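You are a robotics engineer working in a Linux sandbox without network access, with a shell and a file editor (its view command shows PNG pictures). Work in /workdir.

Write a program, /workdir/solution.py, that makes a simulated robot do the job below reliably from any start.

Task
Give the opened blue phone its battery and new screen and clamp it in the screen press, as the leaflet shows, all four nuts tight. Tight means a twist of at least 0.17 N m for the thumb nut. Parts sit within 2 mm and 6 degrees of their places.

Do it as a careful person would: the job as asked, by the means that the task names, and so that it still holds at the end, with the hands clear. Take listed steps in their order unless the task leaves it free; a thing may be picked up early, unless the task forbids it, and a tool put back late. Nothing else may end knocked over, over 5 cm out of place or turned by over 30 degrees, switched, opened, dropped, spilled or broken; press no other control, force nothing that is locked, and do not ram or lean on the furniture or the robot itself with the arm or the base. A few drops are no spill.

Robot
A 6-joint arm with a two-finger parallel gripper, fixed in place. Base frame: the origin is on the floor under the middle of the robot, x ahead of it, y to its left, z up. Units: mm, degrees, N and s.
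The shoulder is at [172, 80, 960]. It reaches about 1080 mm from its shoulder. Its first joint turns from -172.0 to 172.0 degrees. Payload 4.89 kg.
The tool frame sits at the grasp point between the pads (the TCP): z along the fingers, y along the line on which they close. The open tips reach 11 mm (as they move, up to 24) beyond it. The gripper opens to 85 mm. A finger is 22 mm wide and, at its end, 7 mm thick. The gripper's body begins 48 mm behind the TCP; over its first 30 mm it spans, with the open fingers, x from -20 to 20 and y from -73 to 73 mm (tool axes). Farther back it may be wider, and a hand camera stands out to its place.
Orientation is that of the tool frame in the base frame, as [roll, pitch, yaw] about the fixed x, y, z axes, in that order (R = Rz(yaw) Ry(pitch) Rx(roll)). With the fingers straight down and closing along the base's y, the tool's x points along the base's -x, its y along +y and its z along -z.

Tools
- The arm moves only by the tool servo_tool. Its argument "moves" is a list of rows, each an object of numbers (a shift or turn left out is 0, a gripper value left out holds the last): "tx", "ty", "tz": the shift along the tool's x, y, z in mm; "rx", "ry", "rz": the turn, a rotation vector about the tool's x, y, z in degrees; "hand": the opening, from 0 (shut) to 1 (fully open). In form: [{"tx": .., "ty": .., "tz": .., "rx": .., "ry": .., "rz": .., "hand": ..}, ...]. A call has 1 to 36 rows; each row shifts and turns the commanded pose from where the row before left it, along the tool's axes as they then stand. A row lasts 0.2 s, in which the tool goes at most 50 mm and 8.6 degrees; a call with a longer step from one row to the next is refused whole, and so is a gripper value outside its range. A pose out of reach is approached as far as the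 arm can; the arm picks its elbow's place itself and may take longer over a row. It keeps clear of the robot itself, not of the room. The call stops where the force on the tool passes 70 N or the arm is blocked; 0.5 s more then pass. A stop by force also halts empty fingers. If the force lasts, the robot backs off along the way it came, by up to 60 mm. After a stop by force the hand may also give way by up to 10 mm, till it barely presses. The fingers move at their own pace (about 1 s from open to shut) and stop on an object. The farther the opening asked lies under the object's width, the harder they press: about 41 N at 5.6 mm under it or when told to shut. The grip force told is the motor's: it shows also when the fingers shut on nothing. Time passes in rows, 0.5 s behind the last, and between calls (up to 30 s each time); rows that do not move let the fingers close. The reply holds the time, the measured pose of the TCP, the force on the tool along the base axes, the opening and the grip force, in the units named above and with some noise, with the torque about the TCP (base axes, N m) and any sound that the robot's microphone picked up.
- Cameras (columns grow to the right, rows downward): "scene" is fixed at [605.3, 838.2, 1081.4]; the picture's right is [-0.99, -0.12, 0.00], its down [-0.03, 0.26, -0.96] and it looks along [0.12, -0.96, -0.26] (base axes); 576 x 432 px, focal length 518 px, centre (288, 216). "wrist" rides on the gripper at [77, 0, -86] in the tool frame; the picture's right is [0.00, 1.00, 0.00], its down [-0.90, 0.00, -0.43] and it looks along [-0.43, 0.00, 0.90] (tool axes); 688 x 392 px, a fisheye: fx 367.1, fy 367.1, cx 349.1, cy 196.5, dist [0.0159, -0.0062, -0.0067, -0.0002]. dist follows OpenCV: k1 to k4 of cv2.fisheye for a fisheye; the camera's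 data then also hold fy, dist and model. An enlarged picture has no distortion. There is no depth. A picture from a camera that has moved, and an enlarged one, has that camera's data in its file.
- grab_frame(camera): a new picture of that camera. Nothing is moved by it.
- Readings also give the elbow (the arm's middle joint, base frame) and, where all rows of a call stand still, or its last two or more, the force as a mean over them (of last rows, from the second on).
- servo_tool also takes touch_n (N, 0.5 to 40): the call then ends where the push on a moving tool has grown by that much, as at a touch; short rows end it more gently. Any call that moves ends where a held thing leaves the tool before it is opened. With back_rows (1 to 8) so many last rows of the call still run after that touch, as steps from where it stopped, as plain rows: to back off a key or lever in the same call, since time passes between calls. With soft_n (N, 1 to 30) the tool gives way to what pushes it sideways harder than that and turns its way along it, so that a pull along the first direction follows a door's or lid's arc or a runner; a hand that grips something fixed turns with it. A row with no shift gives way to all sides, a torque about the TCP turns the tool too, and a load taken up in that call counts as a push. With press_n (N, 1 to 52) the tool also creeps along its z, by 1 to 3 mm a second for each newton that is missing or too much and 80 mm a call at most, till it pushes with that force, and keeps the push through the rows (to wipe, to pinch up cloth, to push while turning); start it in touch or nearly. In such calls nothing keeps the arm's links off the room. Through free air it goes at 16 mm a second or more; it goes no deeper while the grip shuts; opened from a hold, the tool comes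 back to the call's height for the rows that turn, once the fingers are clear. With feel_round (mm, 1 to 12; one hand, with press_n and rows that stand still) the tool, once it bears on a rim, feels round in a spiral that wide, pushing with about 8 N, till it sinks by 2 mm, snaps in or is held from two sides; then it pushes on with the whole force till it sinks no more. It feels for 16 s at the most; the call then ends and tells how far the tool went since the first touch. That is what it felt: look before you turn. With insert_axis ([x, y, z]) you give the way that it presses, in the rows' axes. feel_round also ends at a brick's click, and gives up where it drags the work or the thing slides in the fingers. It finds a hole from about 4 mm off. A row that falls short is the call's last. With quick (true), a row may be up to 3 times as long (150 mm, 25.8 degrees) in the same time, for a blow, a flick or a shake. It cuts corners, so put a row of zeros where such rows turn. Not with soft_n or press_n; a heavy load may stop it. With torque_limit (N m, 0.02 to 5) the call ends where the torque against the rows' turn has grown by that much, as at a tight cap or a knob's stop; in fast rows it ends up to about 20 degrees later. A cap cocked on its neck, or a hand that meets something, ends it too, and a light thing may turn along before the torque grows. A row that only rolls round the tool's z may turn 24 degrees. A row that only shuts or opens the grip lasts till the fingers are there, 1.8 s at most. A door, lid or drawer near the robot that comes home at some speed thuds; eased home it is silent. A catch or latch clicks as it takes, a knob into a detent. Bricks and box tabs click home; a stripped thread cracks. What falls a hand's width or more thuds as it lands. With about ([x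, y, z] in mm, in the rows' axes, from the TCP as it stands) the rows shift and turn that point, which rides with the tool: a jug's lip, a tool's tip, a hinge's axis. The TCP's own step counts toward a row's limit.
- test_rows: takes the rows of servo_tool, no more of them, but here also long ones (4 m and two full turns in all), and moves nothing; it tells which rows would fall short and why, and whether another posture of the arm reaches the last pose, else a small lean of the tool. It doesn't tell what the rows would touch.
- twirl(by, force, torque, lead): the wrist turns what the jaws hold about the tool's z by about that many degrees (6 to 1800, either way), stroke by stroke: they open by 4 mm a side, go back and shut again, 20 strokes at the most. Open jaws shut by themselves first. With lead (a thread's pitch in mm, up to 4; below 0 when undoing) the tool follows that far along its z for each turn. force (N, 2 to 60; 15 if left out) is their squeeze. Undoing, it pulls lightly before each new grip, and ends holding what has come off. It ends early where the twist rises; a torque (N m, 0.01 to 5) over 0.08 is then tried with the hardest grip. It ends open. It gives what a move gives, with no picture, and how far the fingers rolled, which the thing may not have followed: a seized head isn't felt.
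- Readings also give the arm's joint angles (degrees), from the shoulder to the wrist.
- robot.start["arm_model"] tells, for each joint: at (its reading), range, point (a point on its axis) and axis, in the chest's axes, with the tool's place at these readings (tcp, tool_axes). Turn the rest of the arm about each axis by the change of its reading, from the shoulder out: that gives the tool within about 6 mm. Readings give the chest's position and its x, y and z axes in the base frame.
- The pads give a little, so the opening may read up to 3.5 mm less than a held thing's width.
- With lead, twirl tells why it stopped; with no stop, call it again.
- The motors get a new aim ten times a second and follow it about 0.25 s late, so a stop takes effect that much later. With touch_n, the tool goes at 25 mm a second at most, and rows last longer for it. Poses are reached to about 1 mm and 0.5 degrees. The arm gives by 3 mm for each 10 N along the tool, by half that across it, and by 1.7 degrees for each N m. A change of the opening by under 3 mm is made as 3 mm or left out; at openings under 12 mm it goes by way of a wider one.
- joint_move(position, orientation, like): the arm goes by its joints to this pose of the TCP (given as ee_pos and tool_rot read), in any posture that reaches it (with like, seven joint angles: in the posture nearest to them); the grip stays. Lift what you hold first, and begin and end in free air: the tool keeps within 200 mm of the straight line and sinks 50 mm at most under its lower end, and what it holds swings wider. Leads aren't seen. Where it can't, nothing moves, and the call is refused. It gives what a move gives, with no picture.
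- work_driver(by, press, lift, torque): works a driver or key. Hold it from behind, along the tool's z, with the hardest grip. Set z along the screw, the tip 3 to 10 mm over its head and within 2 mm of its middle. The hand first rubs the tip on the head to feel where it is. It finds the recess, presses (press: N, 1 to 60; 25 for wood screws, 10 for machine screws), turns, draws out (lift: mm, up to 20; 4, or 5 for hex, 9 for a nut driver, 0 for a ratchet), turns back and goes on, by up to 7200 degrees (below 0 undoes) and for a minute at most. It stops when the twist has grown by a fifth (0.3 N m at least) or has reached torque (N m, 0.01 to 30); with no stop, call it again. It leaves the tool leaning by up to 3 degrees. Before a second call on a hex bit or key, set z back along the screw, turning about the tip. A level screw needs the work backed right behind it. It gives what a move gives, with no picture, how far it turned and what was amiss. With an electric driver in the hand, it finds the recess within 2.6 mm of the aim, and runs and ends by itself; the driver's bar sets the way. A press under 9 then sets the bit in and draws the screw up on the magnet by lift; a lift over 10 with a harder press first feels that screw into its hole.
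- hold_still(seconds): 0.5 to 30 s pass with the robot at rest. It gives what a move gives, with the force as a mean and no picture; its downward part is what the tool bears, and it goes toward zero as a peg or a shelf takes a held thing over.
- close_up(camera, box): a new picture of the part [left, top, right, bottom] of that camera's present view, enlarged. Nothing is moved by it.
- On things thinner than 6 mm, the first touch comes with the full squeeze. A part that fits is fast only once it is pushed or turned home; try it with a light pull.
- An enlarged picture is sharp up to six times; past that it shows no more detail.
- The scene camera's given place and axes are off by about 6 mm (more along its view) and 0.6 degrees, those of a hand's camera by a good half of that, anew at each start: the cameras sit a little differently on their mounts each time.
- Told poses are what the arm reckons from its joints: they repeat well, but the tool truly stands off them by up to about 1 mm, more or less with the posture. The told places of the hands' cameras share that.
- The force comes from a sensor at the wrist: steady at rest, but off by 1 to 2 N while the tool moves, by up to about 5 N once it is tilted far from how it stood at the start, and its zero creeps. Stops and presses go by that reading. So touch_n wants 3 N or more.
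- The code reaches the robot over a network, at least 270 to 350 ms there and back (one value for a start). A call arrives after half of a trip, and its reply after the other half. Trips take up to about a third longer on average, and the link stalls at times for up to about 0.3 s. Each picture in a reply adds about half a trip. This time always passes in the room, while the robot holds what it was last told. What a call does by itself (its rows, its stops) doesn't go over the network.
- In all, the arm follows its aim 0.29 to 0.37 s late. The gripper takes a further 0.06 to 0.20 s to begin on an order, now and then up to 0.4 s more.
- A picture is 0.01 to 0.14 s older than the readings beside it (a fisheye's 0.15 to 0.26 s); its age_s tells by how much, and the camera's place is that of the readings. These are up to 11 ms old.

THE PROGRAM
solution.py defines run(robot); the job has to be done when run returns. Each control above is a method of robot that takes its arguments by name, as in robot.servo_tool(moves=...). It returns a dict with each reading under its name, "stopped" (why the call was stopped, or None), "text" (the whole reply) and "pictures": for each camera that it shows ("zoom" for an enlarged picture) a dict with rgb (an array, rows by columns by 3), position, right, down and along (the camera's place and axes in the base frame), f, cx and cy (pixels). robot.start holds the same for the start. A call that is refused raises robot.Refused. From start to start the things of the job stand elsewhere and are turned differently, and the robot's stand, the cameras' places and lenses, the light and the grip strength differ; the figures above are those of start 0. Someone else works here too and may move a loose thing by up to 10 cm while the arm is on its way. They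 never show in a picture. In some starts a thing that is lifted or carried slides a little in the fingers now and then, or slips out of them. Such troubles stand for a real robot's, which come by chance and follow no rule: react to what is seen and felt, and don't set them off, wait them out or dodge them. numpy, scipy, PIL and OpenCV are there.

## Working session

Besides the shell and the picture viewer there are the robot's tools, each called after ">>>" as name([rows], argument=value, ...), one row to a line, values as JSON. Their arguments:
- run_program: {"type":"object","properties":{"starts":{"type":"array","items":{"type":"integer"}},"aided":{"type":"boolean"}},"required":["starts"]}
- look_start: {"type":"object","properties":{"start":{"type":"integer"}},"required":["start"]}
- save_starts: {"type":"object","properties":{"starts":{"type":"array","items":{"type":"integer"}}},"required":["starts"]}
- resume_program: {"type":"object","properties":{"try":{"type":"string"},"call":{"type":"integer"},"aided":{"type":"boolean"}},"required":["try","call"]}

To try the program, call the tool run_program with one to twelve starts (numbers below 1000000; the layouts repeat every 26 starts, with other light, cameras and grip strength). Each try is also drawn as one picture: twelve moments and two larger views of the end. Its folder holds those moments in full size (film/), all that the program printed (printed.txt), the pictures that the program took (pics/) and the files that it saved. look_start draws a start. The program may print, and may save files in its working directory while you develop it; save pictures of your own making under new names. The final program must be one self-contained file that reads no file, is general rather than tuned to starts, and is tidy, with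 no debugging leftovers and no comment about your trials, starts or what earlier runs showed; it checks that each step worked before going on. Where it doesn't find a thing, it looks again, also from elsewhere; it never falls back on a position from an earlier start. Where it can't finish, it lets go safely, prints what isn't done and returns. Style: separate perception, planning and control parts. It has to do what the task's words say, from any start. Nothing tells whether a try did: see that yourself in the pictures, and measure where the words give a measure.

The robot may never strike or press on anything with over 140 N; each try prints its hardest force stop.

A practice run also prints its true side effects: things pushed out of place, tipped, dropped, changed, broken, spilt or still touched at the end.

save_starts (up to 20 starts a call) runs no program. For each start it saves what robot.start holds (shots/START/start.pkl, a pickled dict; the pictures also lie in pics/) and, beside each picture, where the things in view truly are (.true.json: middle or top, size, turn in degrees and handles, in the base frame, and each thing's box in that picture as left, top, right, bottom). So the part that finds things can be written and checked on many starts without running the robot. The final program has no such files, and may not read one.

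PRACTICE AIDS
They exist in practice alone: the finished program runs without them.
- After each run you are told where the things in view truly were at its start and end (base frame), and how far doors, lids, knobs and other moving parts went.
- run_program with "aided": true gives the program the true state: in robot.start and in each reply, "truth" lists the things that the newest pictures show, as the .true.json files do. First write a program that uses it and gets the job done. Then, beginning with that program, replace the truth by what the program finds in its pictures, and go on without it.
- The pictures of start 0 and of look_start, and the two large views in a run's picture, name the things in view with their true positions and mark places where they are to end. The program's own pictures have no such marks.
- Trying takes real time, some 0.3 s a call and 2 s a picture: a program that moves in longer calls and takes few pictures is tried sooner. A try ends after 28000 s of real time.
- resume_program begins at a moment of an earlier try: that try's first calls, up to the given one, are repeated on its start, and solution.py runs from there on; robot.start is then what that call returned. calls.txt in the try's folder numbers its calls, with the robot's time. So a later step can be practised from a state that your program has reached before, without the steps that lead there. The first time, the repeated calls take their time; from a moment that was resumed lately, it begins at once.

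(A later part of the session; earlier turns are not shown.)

```bash
cd /workdir && cat src/2_catalogue.py && cat build.sh && ls dev runs | head -120
```

```text
# ======================================================================================
# Catalogue.  A part's frame lies in its top face; y runs along it, away from the port end.
# ======================================================================================

# An edge is a row of samples: x, y, z, direction (3), half length, role.
CREST, MARK = 0, 1


def line(a, b, z, role=MARK):
    a, b = np.array([*a, z], float), np.array([*b, z], float)
    return segment(a, b, role)


def segment(a, b, role=MARK):
    a, b = np.array(a, float), np.array(b, float)
    n = max(2, int(length(b - a) / 2))
    points = a + (b - a) * (np.arange(n)[:, None] + 0.5) / n
    return np.c_[points, np.tile([*(b - a) / length(b - a), length(b - a) / n / 2, role], (n, 1))]


def rect(x0, x1, y0, y1, z, corner=1.0):
    """The four sides, anticlockwise, without their rounded corners."""
    k = corner
    return np.vstack([line((x0 + k, y0), (x1 - k, y0), z), line((x1, y0 + k), (x1, y1 - k), z),
                      line((x1 - k, y1), (x0 + k, y1), z), line((x0, y1 - k), (x0, y0 + k), z)])


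def ring(radius, z, centre=(0, 0), n=16):
    t = np.arange(n) * 2 * np.pi / n
    return np.c_[centre[0] + radius * np.cos(t), centre[1] + radius * np.sin(t), np.full(n, z),
                 -np.sin(t), np.cos(t), np.tile([0, radius / 12, MARK], (n, 1))]


def rounded(half_x, half_y, z, radius):
    """The outline of a slab, anticlockwise."""
    sides = rect(-half_x, half_x, -half_y, half_y, z, radius + 0.5)
    arcs = ring(radius, z, n=16)[np.arange(16) % 4 > 0]
    arcs[:, :2] += np.sign(arcs[:, :2]) * [half_x - radius, half_y - radius]
    return np.vstack([sides, arcs]) if radius > 2 else sides


def walled(outline, depth):
    """The crest and the foot of the wall under an anticlockwise outline."""
    crest, foot = outline.copy(), outline.copy()
    crest[:, 7] = CREST
    foot[:, 2] = -depth
    return np.vstack([crest, foot])


def uprights(corners, top, depth):
    return np.vstack([segment((*corner, top - 1), (*corner, 1 - depth)) for corner in corners])


def area(x0, x1, y0, y1, nx=3, ny=4):
    return np.array([(x, y, 0.0) for x in np.linspace(x0, x1, nx) for y in np.linspace(y0, y1, ny)])


# A colour is a range each of log(red / green), log(blue / green) and log brightness against the mat's.
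RED = (0.5, 2), (-0.4, 0.1), (-2, 1)
GREEN = (-0.7, -0.22), (-0.6, -0.2), (-2, 1)
BLUE = (-0.7, -0.2), (0.2, 0.6), (-2, 1)
YELLOW = (0.02, 0.4), (-1.4, -0.45), (-2, 1)
ORANGE = (0.15, 0.6), (-1, -0.2), (-2, 1)
DARK = (-0.08, 0.08), (-0.08, 0.08), (-2, -0.45)
GREY = (-0.08, 0.08), (-0.07, 0.1), (-2, 2)
LIGHT = (-0.08, 0.08), (-0.05, 0.1), (-0.3, 2)
MAT_TINT = 0.04, -0.15


@dataclass(eq=False)
class Kind:
    name: str
    solid: Boxes
    edges: np.ndarray
    patches: list            # pairs of a colour and points that have it
    height: float
    width: float = 0.0       # between the fingers
    bite: float = 0.0        # how far the fingertips go below the top face
    period: float = 360.0    # it looks the same after this turn; 0 for a round thing
    clarity: float = 0.9     # the share of its edges that a good picture shows
    perch: float = 0.0       # how high above the mat it is laid out
    soft: bool = False       # it gives in the fingers
    details: tuple = ()      # further edges, which tell how it lies after a fall

    @property
    def thin(self):
        return self.height < 5

    @property
    def reversible(self):
        """Whether it is the same either way up."""
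        return self.period == 180

    @cached_property
    def centre(self):
        """The middle between the crest and the foot of its walls."""
        return UP * self.edges[:, 2].min() / 2

    @cached_property
    def halves(self):
        return np.array([self.width / 2, self.edges[:, 1].max(), self.height / 2])

    @cached_property
    def all_round(self):
        return replace(self, edges=np.vstack([self.edges, *self.details]))

    def turned(self, pose, rotvec):
        """The pose after a turn about the part's middle, in its own axes."""
        return pose @ Pose(self.centre, turn(rotvec)) @ Pose(-self.centre)

    def squeezed(self, opening):
        """Its shape between fingers at this opening."""
        scale = np.r_[min(1.0, (opening - 0.4) / self.width), np.ones(7)]
        return replace(self, edges=self.edges * scale) if self.soft else self


def slab(name, half_x, half_y, height, bevel, corner, patches, marks=(), **rest):
    outline = walled(rounded(half_x, half_y, -bevel, corner), height - bevel)
    return Kind(name, Boxes.of((-half_x, half_x, -half_y, half_y, -height, 0)),
                np.vstack([outline, *marks]), patches, height, 2 * half_x, **rest)


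STUDS = [(45, 32), (-45, -32), (-45, 32), (45, -32)]
PINS = [(x, y) for x in (-18, 18) for y in (-69.6, 69.6)]
STUD_TOP, PIN_TOP = 53.0, 12.0

BASE = slab("press base", 62, 92, 14, 0.5, 6,
            [(DARK, area(-55, 55, -80, 80, 2, 6)), (YELLOW, area(-30, 30, -85, -85, 6, 1))],
            [rect(-35.1, 35.1, -90, -80, 0), *(ring(2.1, STUD_TOP, c) for c in STUDS),
             *(ring(2.0, PIN_TOP, c) for c in PINS)])
BASE.solid += Boxes.of(*((x - 2.6, x + 2.6, y - 2.6, y + 2.6, 0, top - 0.5)
                         for posts, top in ((STUDS, STUD_TOP), (PINS, PIN_TOP)) for x, y in posts))

LABEL = Boxes.of((-35, 35, -90, -80, -0.1, 0))      # on the base, and as yellow as the nuts

STOP = Kind("end stop",
            Boxes.of((-8, 5.5, -35, 35, -30, 0), (-8, 8, -35, 35, -30, -2.6),
                     (8, 17.1, -35, -30, -30, 0), (8, 17.1, 30, 35, -30, 0)),
            np.vstack([walled(np.vstack([line((-8, 34), (-8, -34), 0), line((-7, -35), (16, -35), 0),
                                         line((16, 35), (-7, 35), 0), line((8, -28), (8, 28), -2.6),
                                         line((17.1, -34.5), (17.1, -31.5), 0),
                                         line((17.1, 31.5), (17.1, 34.5), 0)]), 30),
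                       ring(3.6, 0, (0, 18)), ring(3.6, 0, (0, -18))]),
            [(RED, area(-3, 3, -30, 30, 2, 4))], height=30, width=16, bite=16,
            details=(line((5.5, -34), (5.5, 34), 0), ring(3.6, -30, (0, 18)), ring(3.6, -30, (0, -18)),
                     uprights(itertools.product((-8, 17.1), (-35, 35)), 0, 30),
                     uprights([(17.1, -30), (17.1, 30)], -2.6, 30),
                     *(line((9, side * y), (16.5, side * y), z)
                       for side in (-1, 1) for y, z in ((32.5, 0), (30, -2.6), (30, -30)))))
THICK_PAD = slab("thick pad", 29, 61, 8, 0.5, 5, [(DARK, area(-22, 22, -54, 54))], bite=6, period=180, soft=True)
TOP_PAD = slab("top pad", 29, 61, 8, 0.5, 5, [(GREEN, area(-22, 22, -54, 54))], bite=6, period=180, soft=True)
PLATE = slab("press plate", 29, 61, 8, 0.7, 6, [(LIGHT, area(-22, 22, -54, 54))], bite=6, period=180)
PHONE = slab("opened phone", 29, 61, 8, 0.3, 4, [(BLUE, area(-10, 10, -34, 14)), (GREEN, area(7, 18, 33, 38, 2, 2))],
             [rect(-24, 24, 27, 55, -1.45), rect(-20.3, 0, 29.7, 45.3, -1.45),
              rect(-22, 22, -56.7, -47.6, -1.45), ring(4.3, -1.45, (15, 48))], bite=6, clarity=0.82)
PHONE.solid = Boxes.of((-29, 29, -61, 61, -8, -1.5))
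BATTERY = slab("flat battery", 18, 33, 4, 0.2, 1.5,
               [(LIGHT, area(-12, 12, -27, 16)), (ORANGE, area(-11, 11, 27.5, 27.5, 4, 1))],
               [rect(-17, 17, 23, 32, 0)], bite=2.8, perch=12, clarity=0.85)
SCREEN = slab("new screen", 27, 59, 2.5, 0.2, 3,
              [(LIGHT, area(-18, 18, -52, 52, 2, 2)), (GREY, area(-16, 16, -34, 36))],
              [rect(-23.6, 23.6, -42.8, 45, 0), rect(-6.1, 6.1, 50.6, 52.4, 0, 0.5)[[0, 1, 2, 3, 4]]],
              bite=2.0, perch=12)
BAR = slab("clamp bar", 8, 56, 10, 0.5, 1.5, [(YELLOW, area(-2, 2, -34, 34, 2, 5))],
           [ring(3.8, 0, (0, 45)), ring(3.8, 0, (0, -45))], bite=8, period=180,
           details=(ring(3.8, -10, (0, 45)), ring(3.8, -10, (0, -45)),
                    uprights(itertools.product((-8, 8), (-56, 56)), 0, 10)))
NUT = Kind("thumb nut",
           sum((Boxes.of((-11.1, 11.1, -4.6, 4.6, -10.3, 0)).at(Pose.flat(0, 0, 0, a)) for a in (0, 45, 90, 135)),
               Boxes.of((-4.6, 4.6, -4.6, 4.6, -14, -9))),
           np.vstack([walled(ring(12, -0.3, n=36), 10.3), ring(4, 0)]), [(YELLOW, ring(8, 0, n=8)[:, :3])],
           height=14, width=24, bite=10, period=0, clarity=0.87, details=(ring(6.5, -14, n=24), ring(4, -14)))

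# The board on whose pedestals the screen and the battery are laid out; its frame is on the mat under the screen.
BOARD = Boxes.of((-116, 40, -73, 73, 0, 4.6), (-17, 17, -45, 45, 0, 12), (-97, -75, -23, 23, 0, 12))


@dataclass(eq=False)
class Step:
    """One entry of the leaflet: a part and its seat in the frame of the base, or of the phone."""
    kind: Kind
    seat: Pose
    lead_in: float          # how far above the seat it first meets what guides it
    ledge: float = None     # for a seat in the phone: the height of the face on which the fingertips would land


LEAFLET = [
    Step(STOP, Pose.flat(0, -69.6, 30, 90), PIN_TOP),
    Step(STOP, Pose.flat(0, 69.6, 30, -90), PIN_TOP),
    Step(THICK_PAD, Pose.flat(0, 0, 8), 30),
    Step(PHONE, Pose.flat(0, 0, 16), 22),
    Step(BATTERY, Pose.flat(0, -10, -2), 4.5, ledge=-1.5),
    Step(SCREEN, Pose.flat(0, 0, 1), 15.5, ledge=0.0),
    Step(TOP_PAD, Pose.flat(0, 0, 25), 13),
    Step(PLATE, Pose.flat(0, 0, 33), 5),
    Step(BAR, Pose.flat(0, 32, 43, 90), 20),
    Step(BAR, Pose.flat(0, -32, 43, 90), 20),
    *(Step(NUT, Pose.flat(x, y, 57), 10) for x, y in STUDS),
]
THREAD_PITCH = 1.0
THREAD_START = 6.2      # how far above its seat a nut meets the thread
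FREE_RUN = 5.85         # how far it runs down before the nuts begin to clamp
TIGHT = 0.17            # N m
TWIST_MARGIN = 0.06     # N m; covers the sensor's error, and what a nut loses as the others are drawn down

FULL_OPENING = 85.0
CAMERA_BODY = Boxes.of((60, 101, -15, 15, -122, -84))


def tip_reach(opening):
    """How far the fingertips stand beyond the TCP."""
    return float(np.interp(opening, (0, 16.3, 24.3, 36.5, 46.4, 58.5, 70.3, 85),
                           (23.7, 24.2, 23.7, 23.0, 21.4, 19.1, 16.2, 11.0)))


def hand_solid(opening):
    """The gripper without its camera, in the tool frame."""
    tip, y = tip_reach(opening), opening / 2
    finger = [(-11, 11, y, y + 7.5, tip - 38, tip), (-8, 8, y + 7.5, y + 12, tip - 38, tip - 6.5),
              (-8, 8, y + 12, y + 14.5, tip - 38, tip - 10),
              (-19, 19, y - 1, y + 34, tip - 55, tip - 37), (-19, 19, y / 2, max(y + 34, 48), tip - 70, tip - 55),
              (-19, 19, y / 2, max(y + 31, 64), -92, tip - 70)]
    mirrored = [(x0, x1, -y1, -y0, z0, z1) for x0, x1, y0, y1, z0, z1 in finger]
    return Boxes.of(*finger, *mirrored, (-16, 16, -22, 22, -106, -50), (-56, 40, -42, 42, -200, -88))


def finger_edges(opening):
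    """The edges of the pads' inner faces, in the tool frame."""
    tip = tip_reach(opening)
    return np.vstack([segment((x0, y, tip - z0), (x1, y, tip - z1))
                      for y in (-opening / 2, opening / 2)
                      for x0, z0, x1, z1 in ((-7, 0, 7, 0), (11, 5, 11, 24), (-11, 5, -11, 24))])

#!/bin/bash
# usage: build.sh [extra dev files...]   (none: the clean program)
cd /workdir
if [ $# = 0 ]; then cat src/[0-9]*.py | grep -vE '^\s+log\(' > solution.py; else cat src/[0-9]*.py > solution.py; fi
for f in "$@"; do cat dev/$f.py >> solution.py; done
python -m py_compile solution.py && wc -l solution.py
dev:
aided.py
arm.py
base.py
const0.py
debug.py
dettest.py
digest.py
dragtest.py
drops.py
ed.py
geo.py
inject.py
lab.py
layouts.py
loctest.py
loctest2.py
meas.py
mkpress.py
mkresume.py
names.py
opts.py
plantest.py
press.py
restest.py
restest2.py
resume.py
show.py
stocktest.py
tile.py
vis.py
watch.py
x_nut.py
x_nut2.py
x_tight.py

runs:
002_start1
004_start0
005_start0
006_start0
007_start0
008_start0
009_start0
010_start0
010_start2
010_start23
010_start7
011_start4
012_start0
013_start0
014_start0
015_start0
016_start0
016_start3
017_start0
018_start11
018_start13
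018_start14
018_start15
018_start17
018_start18
018_start2
018_start22
018_start6
018_start7
018_start8
018_start9
019_start14
020_start14
021_start14
022_start14
023_start26
023_start41
024_start28
024_start32
024_start33
024_start34
024_start37
024_start38
024_start40
024_start43
024_start44
024_start47
024_start48
024_start50
025_start0
025_start1
025_start10
025_start11
025_start2
025_start3
025_start4
025_start5
025_start6
025_start7
025_start8
025_start9
026_start1
026_start11
026_start12
026_start14
026_start18
026_start2
026_start22
026_start24
026_start4
026_start6
026_start8
026_start9
027_start18
028_start52
028_start53
028_start54
028_start55
028_start56
028_start57
028_start58
028_start59
028_start60
```

```bash
cd /workdir && ls runs | tail -50; cat dev/watch.py; cat dev/press.py | head -60; cat runs/036*/printed.txt | cut -c1-220 | head -150
```

```text
028_start54
028_start55
028_start56
028_start57
028_start58
028_start59
028_start60
028_start61
028_start62
028_start63
029_start29
029_start31
029_start36
029_start65
029_start67
029_start68
029_start69
029_start71
029_start72
029_start73
029_start75
029_start77
030_start65
031_start27
031_start30
031_start35
031_start39
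031_start42
031_start45
031_start46
031_start49
031_start51
031_start64
031_start66
031_start70
032_start46
033_start46
034_start84
034_start85
034_start86
034_start87
034_start88
034_start89
034_start90
034_start91
034_start92
034_start93
034_start94
034_start95
036_start91

def _watch(self, tag):
    sc = self.scene; v = self.lookout.hover_over(sc.base.pose.p, sc.base.solid.corners()); o = []
    p, q = fit(v, BASE, sc.base.pose, sc.solids(sc.base), (3, 3, .2, 0, 0, 1), (5, 5, 0, 0, 0, 2)); sc.move_base(p)
    for k in (0, 1, 7):
        t = sc.things[1 + k]; pp, qq = fit(v, t.kind, t.pose, sc.solids(t), (2, 2, 2, 1, 1, 2), (2, 2, 2, 0, 0, 0)); o.append(f'{t.kind.name[-4:]} {(t.pose.inv() @ pp).p} {(t.pose.inv() @ pp).yaw:.1f} {qq:.2f}')
    T = DBG.get('truth') or []
    log('WATCH', tag, p, *o, [(t['centre'][2], int(t['yaw'])) for t in sorted(T, key=lambda t: t['centre'][1]) if t['name'] == 'thumb nut'], [t['centre'][2] for t in T if t['name'] == 'end stop'])
_turn_nut = Hands.turn_nut
def _tn(self, nut, *a):
    if 'w' not in DBG:
        DBG['w'] = 1; _watch(self, 'first'); self.arm.robot.hold_still(seconds=20); _watch(self, 'still')
    DBG['w'] += 1
    if DBG['w'] > 18: raise SystemError('enough')
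    r = _turn_nut(self, nut, *a); _watch(self, nut.pose.p[:2].round())
    return r
Hands.turn_nut = _tn
_grip = Arm.grip
def _g(self, *a):
    f = self.force; p = self.pose; r = _grip(self, *a); log('   grip', f, self.force, self.opening, self.squeeze, (p.inv() @ self.pose)); return r
Arm.grip = _g

import base64
_START = pickle.loads(base64.b64decode(b'gASVFgkAAAAAAAB9lCiMB3N0b3BwZWSUTowEdGV4dJRYXAEAAGNsb2NrOiAwLjAKZWVfcG9zOiBbNDg1LjgsIDIzNC40LCAxMDg5LjZdCnRvb2xfcm90OiBbMTgwLjAsIDAuMSwgMTgwLjBdCmNvbnRhY3RfZm9yY2U6IFswLjAsIDAuMCwgMC4wXQpmdF90b3JxdWU6IFswLjAsIDAuMCwgMC4wXQpncmlwX3dpZHRoOiA4NS4zCmdyaXBwZXJfZm9yY2U6IDAuMQpqb2ludCBhbmdsZXM6IFsxMi45LCAtMi45LCAwLjAsIDEwMC43LCA5Ny44LCA5MC4wLCAxMi44XQplbGJvdzogWzM3LjAsIDIuMCwgMTM4NC4wXQpjaGVzdCBwb3NpdGlvbjogWy0wLjEsIDAuMSwgOTU5LjldCmNoZXN0IGF4ZXM6IFtbMS4wLCAwLjAsIDAuMF0sIFswLjAsIDEuMCwgMC4wXSwgWzAuMCwgMC4wLCAxLjBdXZSMBWNsb2NrlEcAAAAAAAAAAIwGZWVfcG9zlF2UKEdAflzMzMzMzUdAbUzMzMzMzUdAkQZmZmZmZmWMCHRvb2xfcm90lF2UKEdAZoAAAAAAAEc/uZmZmZmZmkdAZoAAAAAAAGWMDWNvbnRhY3RfZm9yY2WUXZQoRwAAAAAAAAAARwAAAAAAAAAARwAAAAAAAAAAZYwJZnRfdG9ycXVllF2UKEcAAAAAAAAAAEcAAAAAAAAAAEcAAAAAAAAAAGWMCmdyaXBfd2lkdGiUR0BVUzMzMzMzjA1ncmlwcGVyX2ZvcmNllEc/uZmZmZmZmowMam9pbnQgYW5nbGVzlF2UKEdAKczMzMzMzUfABzMzMzMzM0cAAAAAAAAAAEdAWSzMzMzMzUdAWHMzMzMzM0dAVoAAAAAAAEdAKZmZmZmZmmWMBWVsYm93lF2UKEdAQoAAAAAAAEdAAAAAAAAAAEdAlaAAAAAAAGWMDmNoZXN0IHBvc2l0aW9ulF2UKEe/uZmZmZmZmkc/uZmZmZmZmkdAjf8zMzMzM2WMCmNoZXN0IGF4ZXOUXZQoXZQoRz/wAAAAAAAARwAAAAAAAAAARwAAAAAAAAAAZV2UKEcAAAAAAAAAAEc/8AAAAAAAAEcAAAAAAAAAAGVdlChHAAAAAAAAAABHAAAAAAAAAABHP/AAAAAAAABlZYwIcGljdHVyZXOUfZSMBXdyaXN0lH2UKIwIcG9zaXRpb26UjBZudW1weS5fY29yZS5tdWx0aWFycmF5lIwMX3JlY29uc3RydWN0lJOUjAVudW1weZSMB25kYXJyYXmUk5RLAIWUQwFilIeUUpQoSwFLA4WUaCKMBWR0eXBllJOUjAJmOJSJiIeUUpQoSwOMATyUTk5OSv////9K/////0sAdJRiiUMYmpmZmZmJeUAzMzMzM2NtQAAAAAAAYJJAlHSUYowFcmlnaHSUaCFoJEsAhZRoJoeUUpQoSwFLA4WUaC6JQxgtQxzr4jY6vwAAAAAAAPA/AAAAAAAAAACUdJRijARkb3dulGghaCRLAIWUaCaHlFKUKEsBSwOFlGguiUMY0LNZ9bna7D8tQxzr4jY6Pybkg57Nqts/lHSUYowFYWxvbmeUaCFoJEsAhZRoJoeUUpQoSwFLA4WUaC6JQxgm5IOezarbPy1DHOviNio/0LNZ9bna7L+UdJRijAFmlEdAdvGZmZmZmowCY3iUR0B10ZmZmZmajAJjeZRHQGiQAAAAAACMAmZ5lEdAdvGZmZmZmowEZGlzdJRoIWgkSwCFlGgmh5RSlChLAUsEhZRoLolDILmNBvAWSJA/E2HD0ytleb9TliGOdXF7vy1DHOviNiq/lHSUYowFbW9kZWyUjAdmaXNoZXlllIwFYWdlX3OURz/OuFHrhR64jANyZ2KUTYgBTbACSwOHlHVzjAlhcm1fbW9kZWyUfZQojAJhdJRdlChHQCm4UeuFHrhHwAczMzMzMzNHAAAAAAAAAABHQFkqPXCj1wpHQFh1HrhR64VHQFaB64U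euFJHQCmj1wo9cKRljAVyYW5nZZRdlChdlChHwGVAAAAAAABHQGVAAAAAAABlXZQoR8BXwAAAAAAAR0BcAAAAAAAAZV2UKEcAAAAAAAAAAEcAAAAAAAAAAGVdlChHQAAAAAAAAABHQGSAAAAAAABlXZQoR8BQgAAAAAAAR0BxEAAAAAAAZV2UKEfAZUAAAAAAAEdAZUAAAAAAAGVdlChHwGXgAAAAAABHQGXgAAAAAABlZYwFcG9pbnSUXZQoXZQoR0BOAAAAAAAARwAAAAAAAAAARwAAAAAAAAAAZV2UKEdAPUzMzMzMzUdAYNAAAAAAAEcAAAAAAAAAAGVdlChHQD1MzMzMzM1HQGDQAAAAAABHAAAAAAAAAABlXZQoR0BCwAAAAAAAR0AAAAAAAAAAR0B6iAAAAAAAZV2UKEdAegMzMzMzM0dAViAAAAAAAEdAdzgAAAAAAGVdlChHQHg+ZmZmZmZHQGqJmZmZmZpHQHc4AAAAAABlXZQoR0B+WAAAAAAAR0BtUAAAAAAAR0Bw+zMzMzMzZWWMBGF4aXOUXZQoXZQoRwAAAAAAAAAARwAAAAAAAAAARz/wAAAAAAAAZV2UKEe/zHrhR64Ue0c/7zJhfBvaUUcAAAAAAAAAAGVdlChHAAAAAAAAAABHAAAAAAAAAABHAAAAAAAAAABlXZQoR7/MeuFHrhR7Rz/vMmF8G9pRRwAAAAAAAAAAZV2UKEc/zHrhR64Ue0e/7zJhfBvaUUcAAAAAAAAAAGVdlChHv+8yYXwb2lFHv8x64UeuFHtHv1VMmF8G9pRlXZQoRz9W8AaNuLrHR78aNuLrHEMtR7/wAAAAAAAAZWWMBnNsaWRlc5RdlCiJiYmJiYmJZYwDdGNwlF2UKEdAflszMzMzM0dAbVAAAAAAAEdAYDMzMzMzM2WMCXRvb2xfYXhlc5RdlChdlChHv/AAAAAAAABHv0OpKjBVMmFHv1bwBo24usdlXZQoR79DqSowVTJhRz/wAAAAAAAAR78aNuLrHEMtZV2UKEc/VvAGjbi6x0e/Gjbi6xxDLUe/8AAAAAAAAGVldXUu'))
_START['pictures']['wrist']['rgb'] = np.zeros(_START['pictures']['wrist']['rgb'], np.uint8)
_Spy.start = _START
def _ready(self):
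    self.arm.note(self.arm.robot._r.start); self.arm.aim = self.arm.pose
    sc = Scene(Pose([808.7684481231715, -215.32828570198848, 756.0], [[0.39564587456410943, -0.9184031478280121, 0.0], [0.9184031478280119, 0.3956458745641094, 0.0], [0.0, 0.0, 1.0000000000000002]])); self.lookout.scene = sc; self.lookout.eye.mount = Pose([72.11589152434514, -2.451879983790737, -86.08496815800346], [[0.0015214847113107792, -0.9005155896977465, -0.4348210641121165], [0.9999924220040362, 0.0029282708686814624, -0.0025653779880176744], [0.0035834367268059147, -0.43481386585646015, 0.9005132209135994]])
    sc.outline = cv2.convexHull(np.float32(sc.base.solid.grown(200).corners()[:, :2])); self.last_seen = sc.base.pose.p
    for step in LEAFLET:
        t = Thing(step.kind, sc.seat(step), True); sc.things.append(t); self.done[step] = t
Job.get_ready = _ready
CRASH ed, twist, min(wanted, np.median(twists)))
                               ~~~~~~~~~~~~~^^^^^^^^^^^^^^^^^^^^^^^^^^^^^^^^^^^^^^^^^^^^^^^^^^^^
  File "solution.py", line 2408, in _tn
    if DBG['w'] > 18: raise SystemError('enough')
                      ^^^^^^^^^^^^^^^^^^^^^^^^^^^
SystemError: enough
```

```bash
cd /workdir && ls runs/034_start91 runs/034_start91/film | head -50; wc -l runs/034_start91/calls.txt; sed -n 590,800p runs/034_start91/calls.txt | cut -c1-200
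```

```text
runs/034_start91:
calls.txt
film
film.png
pics
printed.txt
solution.py

runs/034_start91/film:
00_0s.png
01_43s.png
02_122s.png
03_181s.png
04_287s.png
05_396s.png
06_610s.png
07_838s.png
08_1037s.png
09_1216s.png
10_1497s.png
11_1722s.png
855 runs/034_start91/calls.txt
590 1291.7 s servo_tool
591 1294.0 s servo_tool
592 1296.1 s servo_tool
593 1297.7 s servo_tool
594 1298.9 s servo_tool
595 1300.1 s servo_tool
596 1301.4 s servo_tool
597 1302.6 s servo_tool
598 1303.9 s servo_tool
599 1305.1 s servo_tool
600 1306.4 s servo_tool
601 1307.6 s servo_tool
602 1308.8 s servo_tool
603 1310.5 s servo_tool
604 1311.9 s servo_tool
605 1314.4 s servo_tool
606 1316.4 s servo_tool
607 1318.0 s servo_tool
608 1319.3 s servo_tool
609 1320.5 s servo_tool
610 1321.8 s servo_tool
611 1323.0 s servo_tool
612 1324.3 s servo_tool
613 1325.5 s servo_tool
614 1326.8 s servo_tool
615 1328.1 s servo_tool
616 1329.3 s servo_tool
617 1330.5 s servo_tool
618 1332.2 s servo_tool
619 1333.6 s servo_tool
620 1336.2 s servo_tool
621 1338.3 s servo_tool
622 1340.0 s servo_tool
623 1341.3 s servo_tool
624 1342.5 s servo_tool
625 1343.8 s servo_tool
626 1345.0 s servo_tool
627 1346.8 s servo_tool
628 1348.3 s servo_tool
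629 1350.3 s servo_tool
630 1350.7 s close_up
631 1354.8 s servo_tool
632 1356.8 s servo_tool
633 1358.5 s servo_tool
634 1359.7 s servo_tool
635 1360.9 s servo_tool
636 1362.2 s servo_tool
637 1363.4 s servo_tool
638 1364.9 s servo_tool
639 1366.8 s servo_tool
640 1368.2 s servo_tool
641 1370.5 s servo_tool
642 1372.5 s servo_tool
643 1374.4 s servo_tool
644 1375.7 s servo_tool
645 1376.9 s servo_tool
646 1378.2 s servo_tool
647 1379.4 s servo_tool
648 1380.8 s servo_tool
649 1382.0 s servo_tool
650 1383.2 s servo_tool
651 1384.5 s servo_tool
652 1385.8 s servo_tool
653 1387.2 s servo_tool
654 1388.7 s servo_tool
655 1391.2 s servo_tool
656 1393.2 s servo_tool
657 1394.9 s servo_tool
658 1396.1 s servo_tool
659 1397.4 s servo_tool
660 1398.7 s servo_tool
661 1400.0 s servo_tool
662 1401.8 s servo_tool
663 1403.3 s servo_tool
664 1406.2 s servo_tool
665 1408.2 s servo_tool
666 1409.9 s servo_tool
667 1411.1 s servo_tool
668 1412.3 s servo_tool
669 1413.6 s servo_tool
670 1414.8 s servo_tool
671 1416.1 s servo_tool
672 1417.6 s servo_tool
673 1419.0 s servo_tool
674 1421.0 s servo_tool
675 1421.4 s close_up
676 1425.5 s servo_tool
677 1427.6 s servo_tool
678 1429.2 s servo_tool
679 1430.4 s servo_tool
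680 1431.7 s servo_tool
681 1433.0 s servo_tool
682 1434.2 s servo_tool
683 1435.5 s servo_tool
684 1438.0 s servo_tool
685 1439.4 s servo_tool
686 1441.7 s servo_tool
687 1443.7 s servo_tool
688 1445.3 s servo_tool
689 1446.6 s servo_tool
690 1447.8 s servo_tool
691 1449.1 s servo_tool
692 1450.7 s servo_tool
693 1453.1 s servo_tool
694 1454.6 s servo_tool
695 1457.7 s servo_tool
696 1459.7 s servo_tool
697 1461.4 s servo_tool
698 1462.6 s servo_tool
699 1464.0 s servo_tool
700 1465.3 s servo_tool
701 1466.6 s servo_tool
702 1467.8 s servo_tool
703 1469.0 s servo_tool
704 1470.5 s servo_tool
705 1471.9 s servo_tool
706 1474.6 s servo_tool
707 1476.7 s servo_tool
708 1478.3 s servo_tool
709 1479.6 s servo_tool
710 1480.8 s servo_tool
711 1482.4 s servo_tool
712 1483.6 s servo_tool
713 1485.7 s servo_tool
714 1487.1 s servo_tool
715 1489.0 s servo_tool
716 1489.4 s close_up
717 1493.5 s servo_tool
718 1495.5 s servo_tool
719 1497.2 s servo_tool
720 1498.4 s servo_tool
721 1499.7 s servo_tool
722 1501.1 s servo_tool
723 1502.3 s servo_tool
724 1504.0 s servo_tool
725 1505.5 s servo_tool
726 1507.7 s servo_tool
727 1509.8 s servo_tool
728 1511.4 s servo_tool
729 1512.7 s servo_tool
730 1513.9 s servo_tool
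731 1515.1 s servo_tool
732 1516.4 s servo_tool
733 1518.7 s servo_tool
734 1520.1 s servo_tool
735 1523.0 s servo_tool
736 1525.1 s servo_tool
737 1526.7 s servo_tool
738 1528.0 s servo_tool
739 1529.2 s servo_tool
740 1530.5 s servo_tool
741 1531.7 s servo_tool
742 1533.6 s servo_tool
743 1535.0 s servo_tool
744 1537.7 s servo_tool
745 1539.7 s servo_tool
746 1541.3 s servo_tool
747 1542.5 s servo_tool
748 1543.9 s servo_tool
749 1545.1 s servo_tool
750 1546.4 s servo_tool
751 1548.4 s servo_tool
752 1549.9 s servo_tool
753 1551.8 s servo_tool
754 1552.1 s close_up
755 1556.5 s servo_tool
756 1558.5 s servo_tool
757 1560.2 s servo_tool
758 1561.4 s servo_tool
759 1562.6 s servo_tool
760 1563.9 s servo_tool
761 1565.1 s servo_tool
762 1566.4 s servo_tool
763 1568.5 s servo_tool
764 1570.0 s servo_tool
765 1572.2 s servo_tool
766 1574.3 s servo_tool
767 1576.0 s servo_tool
768 1577.2 s servo_tool
769 1578.4 s servo_tool
770 1579.6 s servo_tool
771 1580.9 s servo_tool
772 1582.2 s servo_tool
773 1583.8 s servo_tool
774 1585.0 s servo_tool
775 1586.6 s servo_tool
776 1588.1 s servo_tool
777 1590.5 s servo_tool
778 1592.5 s servo_tool
779 1594.1 s servo_tool
780 1595.4 s servo_tool
781 1596.6 s servo_tool
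782 1598.0 s servo_tool
783 1599.5 s servo_tool
784 1600.9 s servo_tool
785 1602.8 s servo_tool
786 1604.2 s servo_tool
787 1606.9 s servo_tool
788 1609.0 s servo_tool
789 1610.6 s servo_tool
790 1611.8 s servo_tool
791 1613.1 s servo_tool
792 1614.3 s servo_tool
793 1615.8 s servo_tool
794 1617.4 s servo_tool
795 1618.8 s servo_tool
796 1620.7 s servo_tool
797 1621.1 s close_up
798 1625.2 s servo_tool
799 1627.2 s servo_tool
800 1628.8 s servo_tool
```

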